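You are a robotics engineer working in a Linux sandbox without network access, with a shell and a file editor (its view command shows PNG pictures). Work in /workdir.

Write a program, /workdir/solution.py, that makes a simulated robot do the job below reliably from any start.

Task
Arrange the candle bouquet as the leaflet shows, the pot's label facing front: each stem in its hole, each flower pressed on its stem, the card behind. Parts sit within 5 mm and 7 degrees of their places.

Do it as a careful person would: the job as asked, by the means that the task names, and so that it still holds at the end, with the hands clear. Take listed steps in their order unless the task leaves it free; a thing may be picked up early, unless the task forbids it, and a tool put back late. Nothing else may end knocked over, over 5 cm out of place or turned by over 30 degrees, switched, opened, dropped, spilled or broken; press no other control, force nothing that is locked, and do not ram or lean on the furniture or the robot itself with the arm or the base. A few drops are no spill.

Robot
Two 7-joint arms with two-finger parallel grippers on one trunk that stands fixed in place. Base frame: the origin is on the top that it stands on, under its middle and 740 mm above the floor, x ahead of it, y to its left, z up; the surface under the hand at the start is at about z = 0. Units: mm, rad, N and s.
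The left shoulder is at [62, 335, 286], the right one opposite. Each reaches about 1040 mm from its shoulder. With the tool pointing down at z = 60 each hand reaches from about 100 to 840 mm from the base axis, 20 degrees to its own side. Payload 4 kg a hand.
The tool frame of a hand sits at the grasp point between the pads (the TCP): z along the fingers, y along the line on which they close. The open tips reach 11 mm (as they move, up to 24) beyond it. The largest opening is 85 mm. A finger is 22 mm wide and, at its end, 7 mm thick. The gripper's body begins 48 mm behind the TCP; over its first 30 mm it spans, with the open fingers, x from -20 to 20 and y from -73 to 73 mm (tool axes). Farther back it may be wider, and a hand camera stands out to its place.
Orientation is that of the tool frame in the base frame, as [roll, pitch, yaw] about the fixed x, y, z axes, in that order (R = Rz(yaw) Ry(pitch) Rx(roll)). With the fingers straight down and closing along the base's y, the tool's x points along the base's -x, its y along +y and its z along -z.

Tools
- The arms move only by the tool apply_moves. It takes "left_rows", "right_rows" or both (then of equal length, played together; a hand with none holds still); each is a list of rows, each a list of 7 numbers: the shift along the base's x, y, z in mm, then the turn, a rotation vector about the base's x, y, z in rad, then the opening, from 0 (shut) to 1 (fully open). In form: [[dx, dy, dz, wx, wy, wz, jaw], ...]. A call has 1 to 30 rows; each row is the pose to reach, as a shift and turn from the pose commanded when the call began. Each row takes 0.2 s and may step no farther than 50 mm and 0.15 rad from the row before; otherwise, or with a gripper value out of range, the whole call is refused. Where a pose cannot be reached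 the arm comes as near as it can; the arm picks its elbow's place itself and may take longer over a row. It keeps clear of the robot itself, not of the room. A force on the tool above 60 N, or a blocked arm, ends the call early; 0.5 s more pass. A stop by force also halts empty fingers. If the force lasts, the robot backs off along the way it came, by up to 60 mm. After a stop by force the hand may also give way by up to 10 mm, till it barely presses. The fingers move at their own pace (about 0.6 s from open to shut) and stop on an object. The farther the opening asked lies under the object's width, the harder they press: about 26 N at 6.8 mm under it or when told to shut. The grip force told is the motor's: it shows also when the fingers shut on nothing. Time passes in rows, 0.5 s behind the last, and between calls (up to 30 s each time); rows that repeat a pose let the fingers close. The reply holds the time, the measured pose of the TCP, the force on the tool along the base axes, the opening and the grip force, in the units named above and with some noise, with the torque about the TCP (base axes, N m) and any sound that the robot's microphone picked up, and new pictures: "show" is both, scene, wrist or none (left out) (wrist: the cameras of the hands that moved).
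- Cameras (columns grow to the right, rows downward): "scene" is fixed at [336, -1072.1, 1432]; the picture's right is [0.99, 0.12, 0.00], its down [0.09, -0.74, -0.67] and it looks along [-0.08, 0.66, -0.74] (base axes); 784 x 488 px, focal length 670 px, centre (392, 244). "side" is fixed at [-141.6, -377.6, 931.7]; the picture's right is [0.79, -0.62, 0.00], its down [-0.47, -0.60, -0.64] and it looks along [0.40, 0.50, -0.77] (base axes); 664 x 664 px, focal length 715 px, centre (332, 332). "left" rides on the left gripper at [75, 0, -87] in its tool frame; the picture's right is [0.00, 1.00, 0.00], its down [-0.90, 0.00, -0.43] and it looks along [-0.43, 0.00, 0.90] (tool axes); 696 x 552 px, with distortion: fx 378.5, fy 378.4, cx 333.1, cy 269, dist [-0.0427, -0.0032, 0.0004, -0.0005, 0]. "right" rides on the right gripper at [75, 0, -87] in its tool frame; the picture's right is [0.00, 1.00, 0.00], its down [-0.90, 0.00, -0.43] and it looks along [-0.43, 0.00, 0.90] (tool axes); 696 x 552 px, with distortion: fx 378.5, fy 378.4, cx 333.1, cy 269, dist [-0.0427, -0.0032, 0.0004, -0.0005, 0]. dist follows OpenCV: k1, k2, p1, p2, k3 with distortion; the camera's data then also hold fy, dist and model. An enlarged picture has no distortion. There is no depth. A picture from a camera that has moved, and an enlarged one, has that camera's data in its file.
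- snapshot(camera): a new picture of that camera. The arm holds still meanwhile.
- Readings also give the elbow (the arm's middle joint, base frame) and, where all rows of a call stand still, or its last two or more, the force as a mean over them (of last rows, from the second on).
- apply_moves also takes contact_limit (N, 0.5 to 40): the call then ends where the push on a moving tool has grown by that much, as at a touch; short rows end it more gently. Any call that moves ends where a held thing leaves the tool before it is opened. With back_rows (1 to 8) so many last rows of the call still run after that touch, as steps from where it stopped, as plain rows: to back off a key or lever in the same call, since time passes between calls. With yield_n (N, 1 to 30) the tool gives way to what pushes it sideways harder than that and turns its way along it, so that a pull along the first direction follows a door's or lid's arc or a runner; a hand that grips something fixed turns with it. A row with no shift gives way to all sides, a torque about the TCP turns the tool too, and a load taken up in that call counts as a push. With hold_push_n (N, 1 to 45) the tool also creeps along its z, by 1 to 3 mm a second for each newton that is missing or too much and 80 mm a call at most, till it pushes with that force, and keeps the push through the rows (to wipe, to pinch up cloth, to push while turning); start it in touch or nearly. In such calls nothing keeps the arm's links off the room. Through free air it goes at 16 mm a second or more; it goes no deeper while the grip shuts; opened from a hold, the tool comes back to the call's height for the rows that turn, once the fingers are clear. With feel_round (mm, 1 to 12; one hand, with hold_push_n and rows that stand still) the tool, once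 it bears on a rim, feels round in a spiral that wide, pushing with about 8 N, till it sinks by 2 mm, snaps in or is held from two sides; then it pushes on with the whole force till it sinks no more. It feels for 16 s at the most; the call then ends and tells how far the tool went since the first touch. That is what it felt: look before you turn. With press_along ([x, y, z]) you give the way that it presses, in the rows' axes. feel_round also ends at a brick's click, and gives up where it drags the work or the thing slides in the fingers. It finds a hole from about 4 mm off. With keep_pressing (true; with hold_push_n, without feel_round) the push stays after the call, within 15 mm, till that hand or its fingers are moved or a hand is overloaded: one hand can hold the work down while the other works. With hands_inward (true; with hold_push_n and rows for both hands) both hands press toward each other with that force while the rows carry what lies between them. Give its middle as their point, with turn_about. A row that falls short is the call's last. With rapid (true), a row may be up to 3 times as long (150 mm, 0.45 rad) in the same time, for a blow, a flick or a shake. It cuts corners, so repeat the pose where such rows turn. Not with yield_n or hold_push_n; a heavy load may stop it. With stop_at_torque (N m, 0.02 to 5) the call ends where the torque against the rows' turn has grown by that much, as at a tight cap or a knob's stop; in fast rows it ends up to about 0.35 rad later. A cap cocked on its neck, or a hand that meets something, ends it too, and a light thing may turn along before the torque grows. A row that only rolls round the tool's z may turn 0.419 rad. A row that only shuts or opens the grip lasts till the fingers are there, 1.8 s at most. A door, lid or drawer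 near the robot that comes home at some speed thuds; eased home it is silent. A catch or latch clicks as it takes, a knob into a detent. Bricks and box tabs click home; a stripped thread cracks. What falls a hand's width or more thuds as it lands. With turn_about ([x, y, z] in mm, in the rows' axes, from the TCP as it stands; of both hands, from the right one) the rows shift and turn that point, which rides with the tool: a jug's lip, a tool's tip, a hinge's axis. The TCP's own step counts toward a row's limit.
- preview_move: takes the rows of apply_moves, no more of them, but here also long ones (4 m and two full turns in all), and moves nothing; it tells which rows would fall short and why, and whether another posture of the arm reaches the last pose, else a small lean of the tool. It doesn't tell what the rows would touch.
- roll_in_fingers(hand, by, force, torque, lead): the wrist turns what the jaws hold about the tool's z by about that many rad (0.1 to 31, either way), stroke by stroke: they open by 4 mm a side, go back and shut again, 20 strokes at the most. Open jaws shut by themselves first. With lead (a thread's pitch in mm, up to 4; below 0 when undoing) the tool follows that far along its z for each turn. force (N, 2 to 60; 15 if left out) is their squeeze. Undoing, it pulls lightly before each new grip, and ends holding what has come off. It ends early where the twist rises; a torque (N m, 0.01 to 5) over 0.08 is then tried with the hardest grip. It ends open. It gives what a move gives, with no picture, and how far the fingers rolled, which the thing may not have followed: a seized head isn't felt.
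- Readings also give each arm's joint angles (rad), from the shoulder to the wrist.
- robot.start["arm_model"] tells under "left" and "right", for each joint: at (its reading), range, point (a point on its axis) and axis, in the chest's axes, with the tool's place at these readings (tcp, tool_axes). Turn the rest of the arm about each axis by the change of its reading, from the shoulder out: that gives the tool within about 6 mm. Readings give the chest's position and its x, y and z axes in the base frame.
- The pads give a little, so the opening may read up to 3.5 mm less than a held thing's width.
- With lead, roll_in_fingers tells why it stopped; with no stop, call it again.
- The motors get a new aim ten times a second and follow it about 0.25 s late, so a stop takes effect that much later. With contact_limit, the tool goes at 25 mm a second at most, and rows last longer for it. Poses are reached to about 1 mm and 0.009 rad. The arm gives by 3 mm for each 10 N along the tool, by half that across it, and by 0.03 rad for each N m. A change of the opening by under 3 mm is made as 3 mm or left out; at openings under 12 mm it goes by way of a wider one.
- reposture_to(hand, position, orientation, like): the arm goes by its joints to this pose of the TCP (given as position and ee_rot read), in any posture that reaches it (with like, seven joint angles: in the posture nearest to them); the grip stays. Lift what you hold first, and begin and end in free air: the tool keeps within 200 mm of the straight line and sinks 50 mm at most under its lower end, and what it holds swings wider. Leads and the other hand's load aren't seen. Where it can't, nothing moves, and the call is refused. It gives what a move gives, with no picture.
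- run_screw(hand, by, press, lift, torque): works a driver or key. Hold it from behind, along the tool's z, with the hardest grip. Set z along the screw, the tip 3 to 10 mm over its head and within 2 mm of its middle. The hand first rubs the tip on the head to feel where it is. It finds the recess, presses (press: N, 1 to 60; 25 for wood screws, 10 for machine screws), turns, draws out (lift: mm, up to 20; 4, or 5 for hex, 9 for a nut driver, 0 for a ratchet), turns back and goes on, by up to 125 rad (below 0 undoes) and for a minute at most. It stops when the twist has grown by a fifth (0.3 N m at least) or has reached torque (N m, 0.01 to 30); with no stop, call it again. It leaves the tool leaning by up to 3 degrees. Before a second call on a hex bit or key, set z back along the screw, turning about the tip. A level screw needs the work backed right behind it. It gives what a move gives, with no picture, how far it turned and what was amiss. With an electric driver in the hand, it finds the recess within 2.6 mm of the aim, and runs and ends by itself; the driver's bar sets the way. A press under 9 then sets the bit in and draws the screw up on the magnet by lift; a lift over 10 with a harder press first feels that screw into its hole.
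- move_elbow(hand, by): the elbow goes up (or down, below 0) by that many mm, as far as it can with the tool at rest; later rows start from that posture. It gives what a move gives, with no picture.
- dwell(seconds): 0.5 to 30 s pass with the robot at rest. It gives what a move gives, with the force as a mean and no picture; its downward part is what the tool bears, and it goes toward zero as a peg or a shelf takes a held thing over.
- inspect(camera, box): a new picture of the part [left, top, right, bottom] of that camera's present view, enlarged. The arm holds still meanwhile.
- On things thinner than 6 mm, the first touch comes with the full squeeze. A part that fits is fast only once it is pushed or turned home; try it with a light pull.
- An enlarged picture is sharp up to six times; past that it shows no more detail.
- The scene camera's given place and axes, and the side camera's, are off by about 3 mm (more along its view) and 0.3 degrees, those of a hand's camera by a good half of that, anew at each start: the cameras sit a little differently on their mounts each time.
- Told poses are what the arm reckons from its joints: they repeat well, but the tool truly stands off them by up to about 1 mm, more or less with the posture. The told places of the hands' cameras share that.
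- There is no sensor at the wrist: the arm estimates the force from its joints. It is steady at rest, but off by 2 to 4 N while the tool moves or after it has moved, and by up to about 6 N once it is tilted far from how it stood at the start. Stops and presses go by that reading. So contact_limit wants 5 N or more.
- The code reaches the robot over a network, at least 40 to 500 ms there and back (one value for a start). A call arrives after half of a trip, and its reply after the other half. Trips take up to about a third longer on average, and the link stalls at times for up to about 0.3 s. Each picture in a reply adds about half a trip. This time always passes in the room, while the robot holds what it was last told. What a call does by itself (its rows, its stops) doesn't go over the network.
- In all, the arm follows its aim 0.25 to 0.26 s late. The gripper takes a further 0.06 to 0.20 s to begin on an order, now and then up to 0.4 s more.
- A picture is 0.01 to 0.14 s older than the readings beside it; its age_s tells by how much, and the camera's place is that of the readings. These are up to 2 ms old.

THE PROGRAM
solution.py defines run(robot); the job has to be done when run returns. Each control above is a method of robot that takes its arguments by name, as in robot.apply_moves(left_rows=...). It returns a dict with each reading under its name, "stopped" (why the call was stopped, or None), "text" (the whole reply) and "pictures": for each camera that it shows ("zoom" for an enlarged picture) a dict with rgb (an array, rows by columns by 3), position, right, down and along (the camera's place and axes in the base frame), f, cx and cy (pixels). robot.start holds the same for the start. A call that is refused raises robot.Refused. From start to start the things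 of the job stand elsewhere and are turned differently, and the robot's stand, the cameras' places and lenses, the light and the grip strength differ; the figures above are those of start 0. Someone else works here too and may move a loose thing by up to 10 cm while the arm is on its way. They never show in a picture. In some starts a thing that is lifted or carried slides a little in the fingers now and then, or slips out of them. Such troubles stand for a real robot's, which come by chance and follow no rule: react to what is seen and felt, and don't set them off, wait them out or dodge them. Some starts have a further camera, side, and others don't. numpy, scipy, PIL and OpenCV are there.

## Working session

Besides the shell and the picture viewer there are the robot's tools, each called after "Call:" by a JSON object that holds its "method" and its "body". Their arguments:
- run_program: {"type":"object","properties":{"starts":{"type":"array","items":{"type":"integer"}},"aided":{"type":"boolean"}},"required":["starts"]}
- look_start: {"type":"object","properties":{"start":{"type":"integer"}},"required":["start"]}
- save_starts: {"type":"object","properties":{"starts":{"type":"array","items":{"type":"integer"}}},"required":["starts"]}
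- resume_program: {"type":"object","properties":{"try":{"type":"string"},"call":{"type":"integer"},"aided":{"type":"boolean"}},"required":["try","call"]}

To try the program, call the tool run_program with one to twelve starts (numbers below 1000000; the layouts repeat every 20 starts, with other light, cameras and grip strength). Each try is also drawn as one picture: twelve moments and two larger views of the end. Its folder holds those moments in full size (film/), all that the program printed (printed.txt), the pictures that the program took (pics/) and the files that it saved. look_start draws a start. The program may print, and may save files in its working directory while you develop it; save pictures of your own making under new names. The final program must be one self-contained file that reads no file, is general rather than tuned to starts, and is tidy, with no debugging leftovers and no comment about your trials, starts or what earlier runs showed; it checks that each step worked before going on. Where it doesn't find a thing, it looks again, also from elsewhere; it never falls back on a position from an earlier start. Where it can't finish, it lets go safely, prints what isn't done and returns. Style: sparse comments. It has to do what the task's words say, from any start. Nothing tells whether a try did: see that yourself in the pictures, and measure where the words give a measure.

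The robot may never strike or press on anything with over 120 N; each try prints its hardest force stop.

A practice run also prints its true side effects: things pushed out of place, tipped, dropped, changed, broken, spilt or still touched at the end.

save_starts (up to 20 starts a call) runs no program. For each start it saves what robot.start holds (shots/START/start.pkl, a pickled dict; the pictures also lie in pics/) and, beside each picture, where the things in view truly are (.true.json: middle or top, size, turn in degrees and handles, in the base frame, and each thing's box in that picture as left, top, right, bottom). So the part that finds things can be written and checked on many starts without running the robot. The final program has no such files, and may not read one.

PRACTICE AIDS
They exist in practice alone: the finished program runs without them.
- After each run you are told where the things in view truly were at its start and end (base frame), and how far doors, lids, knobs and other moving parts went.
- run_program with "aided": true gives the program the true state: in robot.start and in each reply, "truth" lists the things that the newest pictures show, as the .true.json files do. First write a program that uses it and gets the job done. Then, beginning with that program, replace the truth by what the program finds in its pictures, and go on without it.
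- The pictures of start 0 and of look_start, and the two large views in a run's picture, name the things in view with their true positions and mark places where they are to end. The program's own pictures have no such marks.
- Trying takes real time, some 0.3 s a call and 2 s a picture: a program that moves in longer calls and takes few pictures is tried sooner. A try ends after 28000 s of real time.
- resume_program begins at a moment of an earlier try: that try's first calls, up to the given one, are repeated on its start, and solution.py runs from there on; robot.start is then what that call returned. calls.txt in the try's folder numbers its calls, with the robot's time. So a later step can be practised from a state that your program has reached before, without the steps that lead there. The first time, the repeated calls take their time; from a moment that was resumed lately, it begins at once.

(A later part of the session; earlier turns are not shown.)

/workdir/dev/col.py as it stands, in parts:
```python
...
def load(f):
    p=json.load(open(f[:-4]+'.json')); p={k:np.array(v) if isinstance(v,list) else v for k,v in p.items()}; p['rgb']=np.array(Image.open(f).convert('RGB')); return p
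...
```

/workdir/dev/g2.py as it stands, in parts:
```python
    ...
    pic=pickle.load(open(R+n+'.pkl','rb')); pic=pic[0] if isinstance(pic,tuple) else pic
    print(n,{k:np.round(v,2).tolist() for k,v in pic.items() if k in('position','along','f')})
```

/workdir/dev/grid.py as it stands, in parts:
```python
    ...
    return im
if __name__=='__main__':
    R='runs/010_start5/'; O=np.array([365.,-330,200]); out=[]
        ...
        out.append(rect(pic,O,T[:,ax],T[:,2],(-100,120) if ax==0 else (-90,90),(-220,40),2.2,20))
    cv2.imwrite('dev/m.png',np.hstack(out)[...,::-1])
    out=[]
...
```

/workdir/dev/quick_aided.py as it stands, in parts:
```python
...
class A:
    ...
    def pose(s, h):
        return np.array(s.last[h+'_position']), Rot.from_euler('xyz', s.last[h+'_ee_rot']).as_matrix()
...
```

```bash
cd /workdir; df -h . | tail -1; cat > dev/p1.py <<'E'
"""Arranges the candle bouquet. Lengths are in mm, forces in N."""
from functools import lru_cache
from itertools import product

import cv2
import numpy as np
from scipy.spatial import ConvexHull
from scipy.spatial.transform import Rotation

# The leaflet's steps. Hole 0 is at the back, 1 to 5 follow anticlockwise, 6 is the middle.
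STEPS = [('short', 3), ('short', 2), ('short', 4), ('rose', 3), ('daisy', 2), ('daisy', 4),
         ('medium', 1), ('medium', 5), ('tulip', 1), ('tulip', 5), ('long', 6), ('rose', 6),
         ('card', 0)]
HOLES = np.array([[56 * np.cos(a), 56 * np.sin(a), 0] for a in np.arange(6) * np.pi / 3] + [[0, 0, 0]])
STEMS = ('short', 'medium', 'long')
FLOWERS = ('rose', 'daisy', 'tulip')
LENGTH = dict(short=70, medium=100, long=130, card=169, rose=49, daisy=42, tulip=54)
WIDTH = dict(short=7, medium=7, long=7, card=8, rose=42.5, daisy=44, tulip=35)
POT_HEIGHT, HOLE_DEPTH, SOCKET_DEPTH, RACK_DEPTH, PEG_HEIGHT = 63, 37, 12, 26, 12

CAMERA = np.array([75., 0, -87])
UPPER_ARM, FOREARM, WRIST = 420.8, 314.4, 309.5
UP = np.array([0., 0, 1])

# Hue, its tolerance, least and most saturation, least brightness against the grey board.
TINTS = dict(green=(-121, 20, .25, 1.3, -2.6), moss=(-112, 18, .35, 1.2, -2.2),
             teal=(177, 22, .35, 2., -2.6), pink=(20, 24, .3, 1.6, -2.6),
             yellow=(-77, 12, .7, 2., -1.6), brass=(-80, 16, .25, 1.1, -1.1),
             wood=(-54, 15, .28, .9, -2.2), clay=(-33, 13, .45, 1.1, -1.8),
             cream=(-68, 28, .1, .3, -.9), white=(-60, 180, 0, .14, -.6))


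class Mishap(Exception):
    """A step went wrong and can be tried again."""


def norm(v):
    return np.linalg.norm(v, axis=-1)


def unit(v):
    return v / np.maximum(norm(v), 1e-9)[..., None]


def turn(vector):
    return Rotation.from_rotvec(vector).as_matrix()


def spin(degrees):
    return turn(np.radians(degrees) * UP)


def swing(a, b):
    """The shortest turn from direction a to direction b."""
    axis = np.cross(a, b)
    return turn(unit(axis) * np.arctan2(norm(axis), a @ b))


def angle(a, b):
    return np.degrees(np.arccos(np.clip(unit(a) @ unit(b), -1, 1)))


def tool(yaw, tilt=0):
    """Fingers down; yaw 180 has the camera on the far side, and tilt leans the hand towards it."""
    return spin(yaw) @ turn([0, -np.radians(tilt), 0]) @ np.diag([-1., 1, -1])


def grid(*ranges):
    return np.stack(np.meshgrid(*ranges, indexing='ij'), -1).reshape(-1, len(ranges)).astype(float)


def circle(radius, count, z=0., start=0.):
    a = np.radians(start) + np.arange(count) * 2 * np.pi / count
    return np.stack([radius * np.cos(a), radius * np.sin(a), np.full(count, float(z))], 1)


# ---------------------------------------------------------------- shapes

class Piece:
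    """A convex lump of one colour, whose real outline strays from the model by about rough."""

    def __init__(self, points, tint=None, rough=.2):
        self.hull = ConvexHull(points)
        self.points, self.tint, self.rough = points[self.hull.vertices], tint, rough
        self.planes = np.unique(self.hull.equations.round(4), axis=0)

    def skin(self):
        weights = np.random.default_rng(0).dirichlet([.6] * 3, 12000 // len(self.hull.simplices))
        points = np.vstack([self.points, *(weights @ self.hull.points[self.hull.simplices])])
        return points[np.unique(np.round(points / 6), axis=0, return_index=True)[1]]

    def crossing(self, points, eye, margin):
        """Whether the sight line of each point meets the piece at all, and before the point."""
        rate = (eye - points) @ self.planes[:, :3].T + 1e-12
        t = (margin - points @ self.planes[:, :3].T - self.planes[:, 3]) / rate
        enter, leave = np.where(rate < 0, t, -np.inf).max(1), np.where(rate > 0, t, np.inf).min(1)
        return enter < leave, (enter < leave) & (leave > 0) & (enter < 1)


def lathe(profile, tint=None, rough=.2, at=0):
    return Piece(np.vstack([circle(r, 32, h) for h, r in profile]) + at, tint, rough)


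def box(x, y, z, tint=None, rough=.2):
    return Piece(grid(x, y, z), tint, rough)


def stem_shape(length):
    return [lathe([(0, 3.5), (length - 10, 3.5)], 'green'),
            lathe([(length - 10, 2.5), (length - 1, 2.5), (length, 1.8)], 'wood')]


def flower_shape(profile, tint):
    return [lathe([(0, 6.8), (11, 7.75)], 'green'), lathe([(11, 7.75), (15, 10.5)], 'green'),
            lathe(profile, tint, 1.2)]


SHAPES = dict(
    {kind: stem_shape(LENGTH[kind]) for kind in STEMS},
    rose=flower_shape([(15, 10.3), (20, 16), (27, 20), (33, 20), (40, 12)], 'pink'),
    tulip=flower_shape([(14, 11), (20, 15), (31, 16.8), (42, 15.3), (49, 11)], 'teal'),
    daisy=flower_shape([(15, 10), (23, 20.5), (30, 20.5), (32, 14)], 'white'),
    card=[lathe([(0, 3.5), (137, 3.5)], 'wood'), box((-4, 4), (-28, 28), (137, 169), 'cream', .3)],
    pot=[lathe([(-POT_HEIGHT, 68), (-14, 78), (-2, 78)])]
    + [lathe([(-1, 8.8), (0, 8.8)], 'brass', at=hole) for hole in HOLES],
    rack=[box((-28, 28), (-18, 18), (0, RACK_DEPTH))],
    peg=[lathe([(0, 3), (PEG_HEIGHT + SOCKET_DEPTH, 3)])],
    post=[lathe([(0, 55), (450, 55)])])


@lru_cache(None)
def hand_shape(gap):
    """The hand in the tool frame; the first seven pieces are those that its camera sees."""
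    y, tip = gap / 2, 24 - 12.5 * (gap / 85) ** 3
    link = [(y, tip - 44), (y + 32, tip - 43), (64 + y / 4, -60 - y / 2), (64 + y / 4, -76 - y / 2.5),
            (40, -100), (5, -100)]
    pieces = []
    for s in (-1, 1):
        pieces += [box((-11, 11), (s * y, s * (y + 7)), (tip - 38, tip)),
                   box((-11, 11), (s * y, s * (y + 13)), (tip - 45, tip - 6)),
                   Piece(np.array([(x, s * a, z) for x in (-19, 19) for a, z in link]))]
    mount = [(64, -92), (85, -82), (98, -104), (35, -124), (35, -112)]
    return pieces + [box((-20, 20), (-42, 42), (-100, -48)), box((-56, -37), (-16, 16), (-120, -82)),
                     Piece(np.array([(x, s, z) for s in (-15, 15) for x, z in mount], float)),
                     box((30, 79), (-48, 48), (-170, -133)),
                     Piece(np.vstack([circle(41, 8, -100), circle(52, 8, -350)]))]


@lru_cache(None)
def skin_of(piece):
    return piece.skin()


class Thing:
    """A shape at a pose. A part's origin is its foot, and its lowest `sunk` mm are out of sight."""

    def __init__(self, kind, p, R=np.eye(3), sunk=-np.inf, pieces=None):
        self.kind, self.p, self.R, self.sunk = kind, np.array(p, float), R, sunk
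        self.pieces = pieces or SHAPES[kind]

    @property
    def axis(self):
        return self.R[:, 2]

    @property
    def top(self):
        return self.at(LENGTH[self.kind])

    def at(self, height):
        return self.p + height * self.axis

    def world(self, points):
        return points @ self.R.T + self.p

    def local(self, points):
        return (points - self.p) @ self.R

    def moved(self, p, R):
        return Thing(self.kind, p, R, self.sunk, self.pieces)

    def carried(self, old, new):
        """This thing after the frame that holds it went from pose old to pose new."""
        change = new[1] @ old[1].T
        return self.moved(new[0] + change @ (self.p - old[0]), change @ self.R)

    def cloud(self):
        return self.world(np.vstack([skin_of(piece) for piece in self.pieces]))


def hidden(points, eye, things):
    result = np.zeros(len(points), bool)
    for thing in things:
        for piece in thing.pieces:
            result |= piece.crossing(thing.local(points), thing.local(eye), 2 * piece.rough)[1]
    return result


# ---------------------------------------------------------------- vision

def likeness(colours, tint):
    """How well white-balanced colours fit a tint, from 0 to 1."""
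    hue, tolerance, low, high, dark = TINTS[tint]
    logs = np.log(np.maximum(colours, 0) + .025)
    red, blue = logs[..., 0] - logs[..., 1], logs[..., 2] - logs[..., 1]
    saturation = np.hypot(red, blue)
    off = (np.degrees(np.arctan2(blue, red)) - hue + 180) % 360 - 180
    misfit = ((off / tolerance) ** 4 + (np.maximum(low - saturation, 0) / (.2 * low + .01)) ** 2
              + (np.maximum(saturation - high, 0) / (.2 * high)) ** 2
              + (np.maximum(dark - logs.mean(-1), 0) / .2) ** 2)
    return 1 / (1 + misfit)


class View:
    """A hand camera's picture, with the hand as it stood and the camera's measured faults."""

    def __init__(self, picture, hand, mount, white):
        self.picture, self.hand = picture, hand
        self.height, self.width = picture['rgb'].shape[:2]
        self.set_mount(mount)
        self.set_white(white)

    def set_mount(self, mount):
        axes = np.array([self.picture[key] for key in ('right', 'down', 'along')], float).T
        self.axes = turn(self.hand.R @ mount[3:]) @ axes
        self.eye = np.array(self.picture['position']) + self.hand.R @ mount[:3]

    def set_white(self, white):
        self.white, self.maps = np.float32(white), {}

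    def project(self, points):
        q = (points - self.eye) @ self.axes
        x, y = np.moveaxis(q[..., :2] / np.maximum(q[..., 2:], 1), -1, 0)
        x, y, lens = np.clip(x, -1.5, 1.5), np.clip(y, -1.5, 1.5), self.picture
        if lens.get('dist') is not None:
            k1, k2, p1, p2, k3 = lens['dist']
            r = x * x + y * y
            gain = 1 + r * (k1 + r * (k2 + r * k3))
            x, y = (x * gain + 2 * p1 * x * y + p2 * (r + 2 * x * x),
                    y * gain + p1 * (r + 2 * y * y) + 2 * p2 * x * y)
        return np.stack([lens['cx'] + lens['f'] * x, lens['cy'] + lens.get('fy', lens['f']) * y], -1) - .5

    def scale(self, points):
        """Pixels per mm."""
        return self.picture['f'] / np.maximum((points - self.eye) @ self.axes[:, 2], 1)

    def inside(self, pixels, margin=2):
        return ((pixels > margin) & (pixels < np.array([self.width, self.height]) - 1 - margin)).all(-1)

    def colours(self, pixels):
        """Colours at an array of rows by columns of pixels."""
        image = self.picture['rgb'].astype(np.float32)
        return cv2.remap(image, pixels.astype(np.float32), None, cv2.INTER_LINEAR,
                         borderMode=cv2.BORDER_REPLICATE) / self.white

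    def tinted(self, points, tint):
        """The likeness to a tint where the points appear; NaN where the picture doesn't show them."""
        if tint not in self.maps:
            image = cv2.GaussianBlur(self.picture['rgb'].astype(np.float32), (0, 0), .7)
            self.maps[tint] = likeness(image / self.white, tint).astype(np.float32)
            for piece in self.hand.pieces if tint == 'hand' else ():
                pass
        pixels = self.project(points)
        u, v = np.moveaxis(np.clip(pixels.round(), 0, [self.width - 1, self.height - 1]).astype(int), -1, 0)
        return np.where(self.inside(pixels) & self.open_area()[v, u], self.maps[tint][v, u], np.nan)

    def open_area(self):
        if 'open' not in self.maps:
            area = np.ones((self.height, self.width), np.uint8)
            for piece in self.hand.pieces:
                corners = self.project(self.hand.world(piece.points)).astype(np.int32)
                cv2.fillConvexPoly(area, cv2.convexHull(corners), 0)
            self.maps['open'] = area > 0
        return self.maps['open']


def outline(view, thing, others):
    """Points of the thing's visible outline, per piece: (piece, points in its frame, outward normals)."""
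    eye = thing.local(view.eye)
    for piece in thing.pieces:
        if not piece.tint:
            continue
        pixels = view.project(thing.world(piece.points))
        order = cv2.convexHull(pixels.astype(np.float32), returnPoints=False)[:, 0]
        order = np.append(order, order[0])
        steps = np.diff(pixels[order], axis=0)
        along = np.append(0, np.cumsum(norm(steps)))
        spacing = max(2., view.scale(thing.p) * (.4 + piece.rough), along[-1] / 300)
        marks = np.arange(0, along[-1], spacing)
        side = np.searchsorted(along, marks, 'right') - 1
        share = ((marks - along[side]) / np.maximum(norm(steps)[side], 1e-9))[:, None]
        points = piece.points[order[side]] * (1 - share) + piece.points[order[side + 1]] * share
        normals = unit(steps[side] @ [[0, -1], [1, 0]])
        keep = (points[:, 2] > thing.sunk) & view.inside(view.project(thing.world(points)), 8)
        for other in thing.pieces:
            if other is not piece:
                anywhere, before = other.crossing(points, eye, 1.5 * other.rough)
                keep &= ~(anywhere if other.tint else before)
        keep[keep] = ~hidden(thing.world(points[keep]), view.eye, others)
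        if keep.any():
            yield piece, points[keep], normals[keep]


def find_edges(view, thing, others, reach):
    """Looks across the model's outline for the place where each piece's colour ends."""
    rows = []
    for piece, points, normals in outline(view, thing, others):
        pixels, scale = view.project(thing.world(points)), view.scale(thing.world(points))
        band = int(np.clip(round(scale.mean() * .5), 2, 5))
        half = int(np.ceil(scale.mean() * (reach + 1.5 * piece.rough))) + 1
        offsets = np.arange(-half - band, half + band) + .5
        lines = pixels[:, None] + offsets[:, None] * normals[:, None]
        aside = normals[:, None, ::-1] * [1, -1] * band / 3
        profile = view.colours(np.vstack([lines + k * aside for k in range(-2, 3)]))
        sums = np.cumsum(profile.reshape(5, *lines.shape[:2], 3).mean(0), 1)
        sums = np.pad(sums, ((0, 0), (1, 0), (0, 0)))
        means = (sums[:, band:] - sums[:, :-band]) / band
        inner, outer = means[:, :-band], means[:, band:]
        step = norm(inner - outer)
        contrast = step / (norm(inner + outer) / 2 + .1)
        peak = (step[:, 1:-1] >= step[:, :-2]) & (step[:, 1:-1] >= step[:, 2:])
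        own = likeness(inner, piece.tint)
        merit = (own * np.sqrt(contrast) * (1 - .75 * likeness(outer, piece.tint)))[:, 1:-1] * peak
        best, i = merit.argmax(1) + 1, np.arange(len(points))
        a, b, c = step[i, best - 1], step[i, best], step[i, best + 1]
        shift = best - half + np.clip((c - a) / (2 * (2 * b - a - c) + 1e-9), -.5, .5)
        found = peak[i, best - 1] & (own[i, best] > .3) & (contrast[i, best] > .06)
        rows.append(np.column_stack([points, normals, pixels + shift[:, None] * normals, scale,
                                     np.hypot(piece.rough, .35 / scale), found]))
    return np.vstack(rows) if rows else np.zeros((0, 10))


def edge_errors(view, thing, edges):
    """How far the model's outline is from the edges found, in units of their roughness."""
    off = ((view.project(thing.world(edges[:, :3])) - edges[:, 5:7]) * edges[:, 3:5]).sum(1)
    return off / edges[:, 7] / edges[:, 8]


def adjust(errors, found, x, slack):
    """Robust least squares for x, which is given in units of how far it is expected from zero."""
    for _ in range(5):
        error = errors(x)
        slope = np.stack([(errors(x + 1e-3 * e) - error) / 1e-3 for e in np.eye(len(x))], 1)
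        weighted = slope.T * found / (1 + (error / slack) ** 2) ** 2 / 9
        x = x - np.linalg.solve(weighted @ slope + np.eye(len(x)), weighted @ error + x)
    return x


def fit(thing, views, others, play, pivot=None, frame=np.eye(3), start=None, held=False):
    """Fits the thing's outline to the views; returns it and, per view, the share that matches.

    play is how far it may be from where it is thought to be: three shifts and three turns
    (degrees) about pivot, along frame's axes. start is a better first guess.
    """
    pivot = thing.p if pivot is None else pivot
    play = np.append(play[:3], np.radians(play[3:]))

    def posed(x):
        change = turn(frame @ (x * play)[3:])
        return thing.carried((pivot, np.eye(3)), (pivot + frame @ (x * play)[:3], change))

    x = np.zeros(6)
    if start is not None:
        change = Rotation.from_matrix(start.R @ thing.R.T).as_rotvec()
        x = np.append((start.world(thing.local(pivot)) - pivot) @ frame, change @ frame) / play
    for reach in (2.5, 2, 1.2, .7, .5):
        edges = [find_edges(view, posed(x), others + [view.hand] * (not held), reach) for view in views]
        x = adjust(lambda x: np.concatenate([edge_errors(v, posed(x), e) for v, e in zip(views, edges)]),
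                   np.vstack(edges)[:, 9], x, 1.5 + 4 * reach)
    result = posed(x)
    return result, [((abs(edge_errors(v, result, e)) < 2) * e[:, 9]).sum() / max(len(e), 15)
                    for v, e in zip(views, edges)]


def probes(kind):
    """Spots that tell a thing: (points in its frame, tint, distance aside at which it ends, weight)."""
    def line(*heights):
        return np.outer(heights, UP)
    if kind == 'pot':
        rings = np.vstack([hole + circle(7.3, 4) for hole in HOLES])
        return [(np.vstack([circle(32, 6, 0, 30), circle(62, 6, 0, 30)]), 'moss', 0, 1),
                (circle(75, 12), 'clay', 0, 1), (rings, 'brass', 0, 1)]
    if kind == 'card':
        return [(line(*range(5, 130, 12)), 'wood', 7, 2),
                (grid([0], [-22, -8, 8, 22], [143, 163]), 'cream', 0, 1)]
    if kind in STEMS:
        length = LENGTH[kind]
        return [(line(*np.linspace(4, length - 17, 9)), 'green', 7, 2),
                (line(length - 3), 'wood', 0, 1), (line(length + 1, length + 8), 'green', 0, -1)]
    if kind == 'daisy':
        return [(circle(3.5, 4, 31), 'yellow', 0, 1), (circle(15, 8, 29), 'white', 0, 1)]
    tint, radius = ('pink', 20) if kind == 'rose' else ('teal', 16.5)
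    return [(np.vstack([circle(.7 * radius, 6, 30), line(22, 38)]), tint, 0, 1), (line(30), tint, radius + 5, 1)]


def scores(thing, view, places, turns):
    """How much the view looks as if the thing stood at each pose; NaN where it can't tell."""
    total, weights = 0, 0
    for points, tint, aside, weight in probes(thing.kind):
        points = places[:, None] + points[points[:, 2] > thing.sunk] @ np.swapaxes(turns, -1, -2)
        value = view.tinted(points, tint)
        if aside:
            side = aside * unit(np.cross(points - view.eye, turns[..., None, :, 2]))
            value = value - np.fmax(view.tinted(points + side, tint), view.tinted(points - side, tint)) * .8
        shown = np.isfinite(value).sum(1)
        total = total + weight * np.nansum(value, 1) / np.where(2 * shown > value.shape[1], shown, np.nan)
        weights += max(weight, 0)
    return total / weights


def agreement(thing, views, places, turns):
    """The mean score in the two views that speak most for each pose."""
    table = np.nan_to_num([scores(thing, view, places, turns) for view in views])
    return np.sort(table, 0)[-2:].mean(0)
E
cat > dev/common.py <<'E'
import json,glob,os,sys,numpy as np,cv2
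from PIL import Image
np.set_printoptions(precision=2,suppress=True,linewidth=220)
def loadpic(f):
    p=json.load(open(f[:-4]+'.json')); p={k:np.array(v) if isinstance(v,list) else v for k,v in p.items()}; p['rgb']=np.array(Image.open(f).convert('RGB')); return p
def draw(M,view,thing,others,reach=.7,held=False,zoom=1,im=None):
    if im is None:
        im=cv2.resize(view.picture['rgb'],None,fx=zoom,fy=zoom,interpolation=cv2.INTER_CUBIC)
        im=(255*(im/255.)**.75).astype('uint8')
    e=M.find_edges(view,thing,others+[view.hand]*(not held),reach)
    if len(e):
        px=view.project(thing.world(e[:,:3])); er=M.edge_errors(view,thing,e)
        for p,r,ee in zip(px,er,e):
            c=(0,255,255) if ee[9] and abs(r)<2 else (255,255,0) if ee[9] else (255,0,0)
            cv2.circle(im,tuple(np.round(((p+.5)*zoom-.5)).astype(int).tolist()),1 ,c,-1)
    return im
def mont(ims,cols,out='dev/m.png',w=None):
    if w: ims=[cv2.resize(i,(w,int(i.shape[0]*w/i.shape[1])),interpolation=cv2.INTER_AREA) for i in ims]
    W=max(i.shape[1] for i in ims);H=max(i.shape[0] for i in ims)
    o=np.zeros((H*((len(ims)+cols-1)//cols),W*cols,3),'uint8')
    for k,i in enumerate(ims): o[k//cols*H:k//cols*H+i.shape[0],k%cols*W:k%cols*W+i.shape[1]]=i
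    Image.fromarray(o).save(out)
E
cat > dev/t1.py <<'E'
import sys; sys.path.insert(0,'dev')
from common import *
import p1 as M, pickle, time
from p1 import *
def mkview(pic,gap=85,white=(150,147,143)):
    ax=np.array([pic['right'],pic['down'],pic['along']]).T
    C=np.array([[0,1,0],[-.9025,0,-.4308],[-.4308,0,.9025]]).T
    R=ax@C.T; p=pic['position']-R@CAMERA
    return View(pic,Thing('hand',p,R,pieces=hand_shape(gap)[:7]),np.zeros(6),white)
if __name__=='__main__':
  ims=[]
  for h in ('left','right'):
    views=[mkview(pickle.load(open(f'runs/010_start5/cal_{h}{i}.pkl','rb'))[0]) for i in range(4)]
    t=time.time()
    pot=Thing('pot',[0,0,75]); pl=grid(np.arange(150,600,3),np.arange(-400,400,3),[75])
    sc=agreement(pot,views[:1],pl,np.eye(3)); p=pl[sc.argmax()]; print(p,sc.max(),time.time()-t)
    pot=Thing('pot',p)
    px=views[0].project(pot.world(circle(115,60,-63)))
    white=np.median(views[0].colours(px[None])[0],0)*views[0].white; print(white)
    for v in views: v.set_white(white)
    for v in views:
        r,m=fit(pot,[v],[],[5,5,5,.1,.1,5]); print(r.p,m)
    for off in (0,):
      x=np.zeros(10); play=np.array([2,2,2,.004,.004,.004,5,5,5,.1])
      def posed(x):
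        y=x*play
        for v in views: v.set_mount(y[:6])
        return pot.moved(pot.p+y[6:9],turn(y[9]*UP))
      for reach in (4,3,2,1,.5):
        q=posed(x); E=[find_edges(v,q,[v.hand],reach) for v in views]
        def err(x):
            q=posed(x); return np.concatenate([edge_errors(v,q,e) for v,e in zip(views,E)])
        x=adjust(err,np.vstack(E)[:,9],x,1.5+4*reach)
      q=posed(x); print((x*play)[:3],np.degrees((x*play)[3:6]),q.p,time.time()-t)
      for v,e in zip(views,E):
        r,m=fit(q,[v],[],[5,5,5,.1,.1,5]); er=edge_errors(v,r,e)*e[:,8]; print('  ',r.p-q.p,m,np.median(er),np.std(er))
        c=v.project(q.p).astype(int); im=draw(M,v,q,[],zoom=2); ims.append(im[max(0,2*c[1]-300):2*c[1]+300,2*c[0]-300:2*c[0]+300])
  mont(ims[:4],2)
E
python3 dev/t1.py
```

```text
/dev/vda        252G  2.1G   80G   3% /
[366. -70.  75.] 0.9199482524205768 0.3810310363769531
[169.68 133.7  117.3 ]
[363.82 -69.6   70.55] [np.float64(0.5632911392405063)]
[365.76 -69.93  71.22] [np.float64(0.8100263852242744)]
[363.05 -71.16  71.14] [np.float64(0.856396866840731)]
[365.28 -69.25  71.32] [np.float64(0.9929742388758782)]
[ 0.2   1.35 -2.61] [-0.01  0.04  0.08] [364.46 -70.63  73.68] 0.9083232879638672
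   [-0.33 -0.27 -0.64] [np.float64(0.569620253164557)] 0.3829706984394722 0.3285510771626076
   [-0.01 -0.05 -0.01] [np.float64(0.8073878627968337)] 0.23329239178212033 0.30879624849236426
   [ 0.02 -0.02 -0.08] [np.float64(0.8537859007832899)] 0.24807831895766969 0.22313465624589804
   [0.   0.05 0.1 ] [np.float64(0.9929742388758782)] 0.07134580647270893 0.09200170668219658
[366. -70.  75.] 0.9946233280121334 0.2780144214630127
[139.76 120.2  111.46]
[365.27 -69.36  71.38] [np.float64(0.670846394984326)]
[365.44 -69.02  71.57] [np.float64(0.7023498694516971)]
[364.96 -69.47  71.45] [np.float64(0.8707124010554089)]
[366.01 -69.08  72.09] [np.float64(1.0)]
[ 0.14  0.78 -1.54] [ 0.13 -0.09  0.13] [365.23 -69.32  73.34] 0.7467100620269775
   [-0.15 -0.15 -0.3 ] [np.float64(0.6802507836990596)] 0.3728363854681963 0.34994284962717037
   [ 0.03  0.08 -0.15] [np.float64(0.7094240837696335)] 0.22877919939692676 0.3758626400423228
   [-0.04  0.02 -0.26] [np.float64(0.8680738786279684)] 0.22317069824610186 0.20967407665419943
   [-0.01 -0.03  0.16] [np.float64(1.0)] 0.08495449615238146 0.08747263200706802
```

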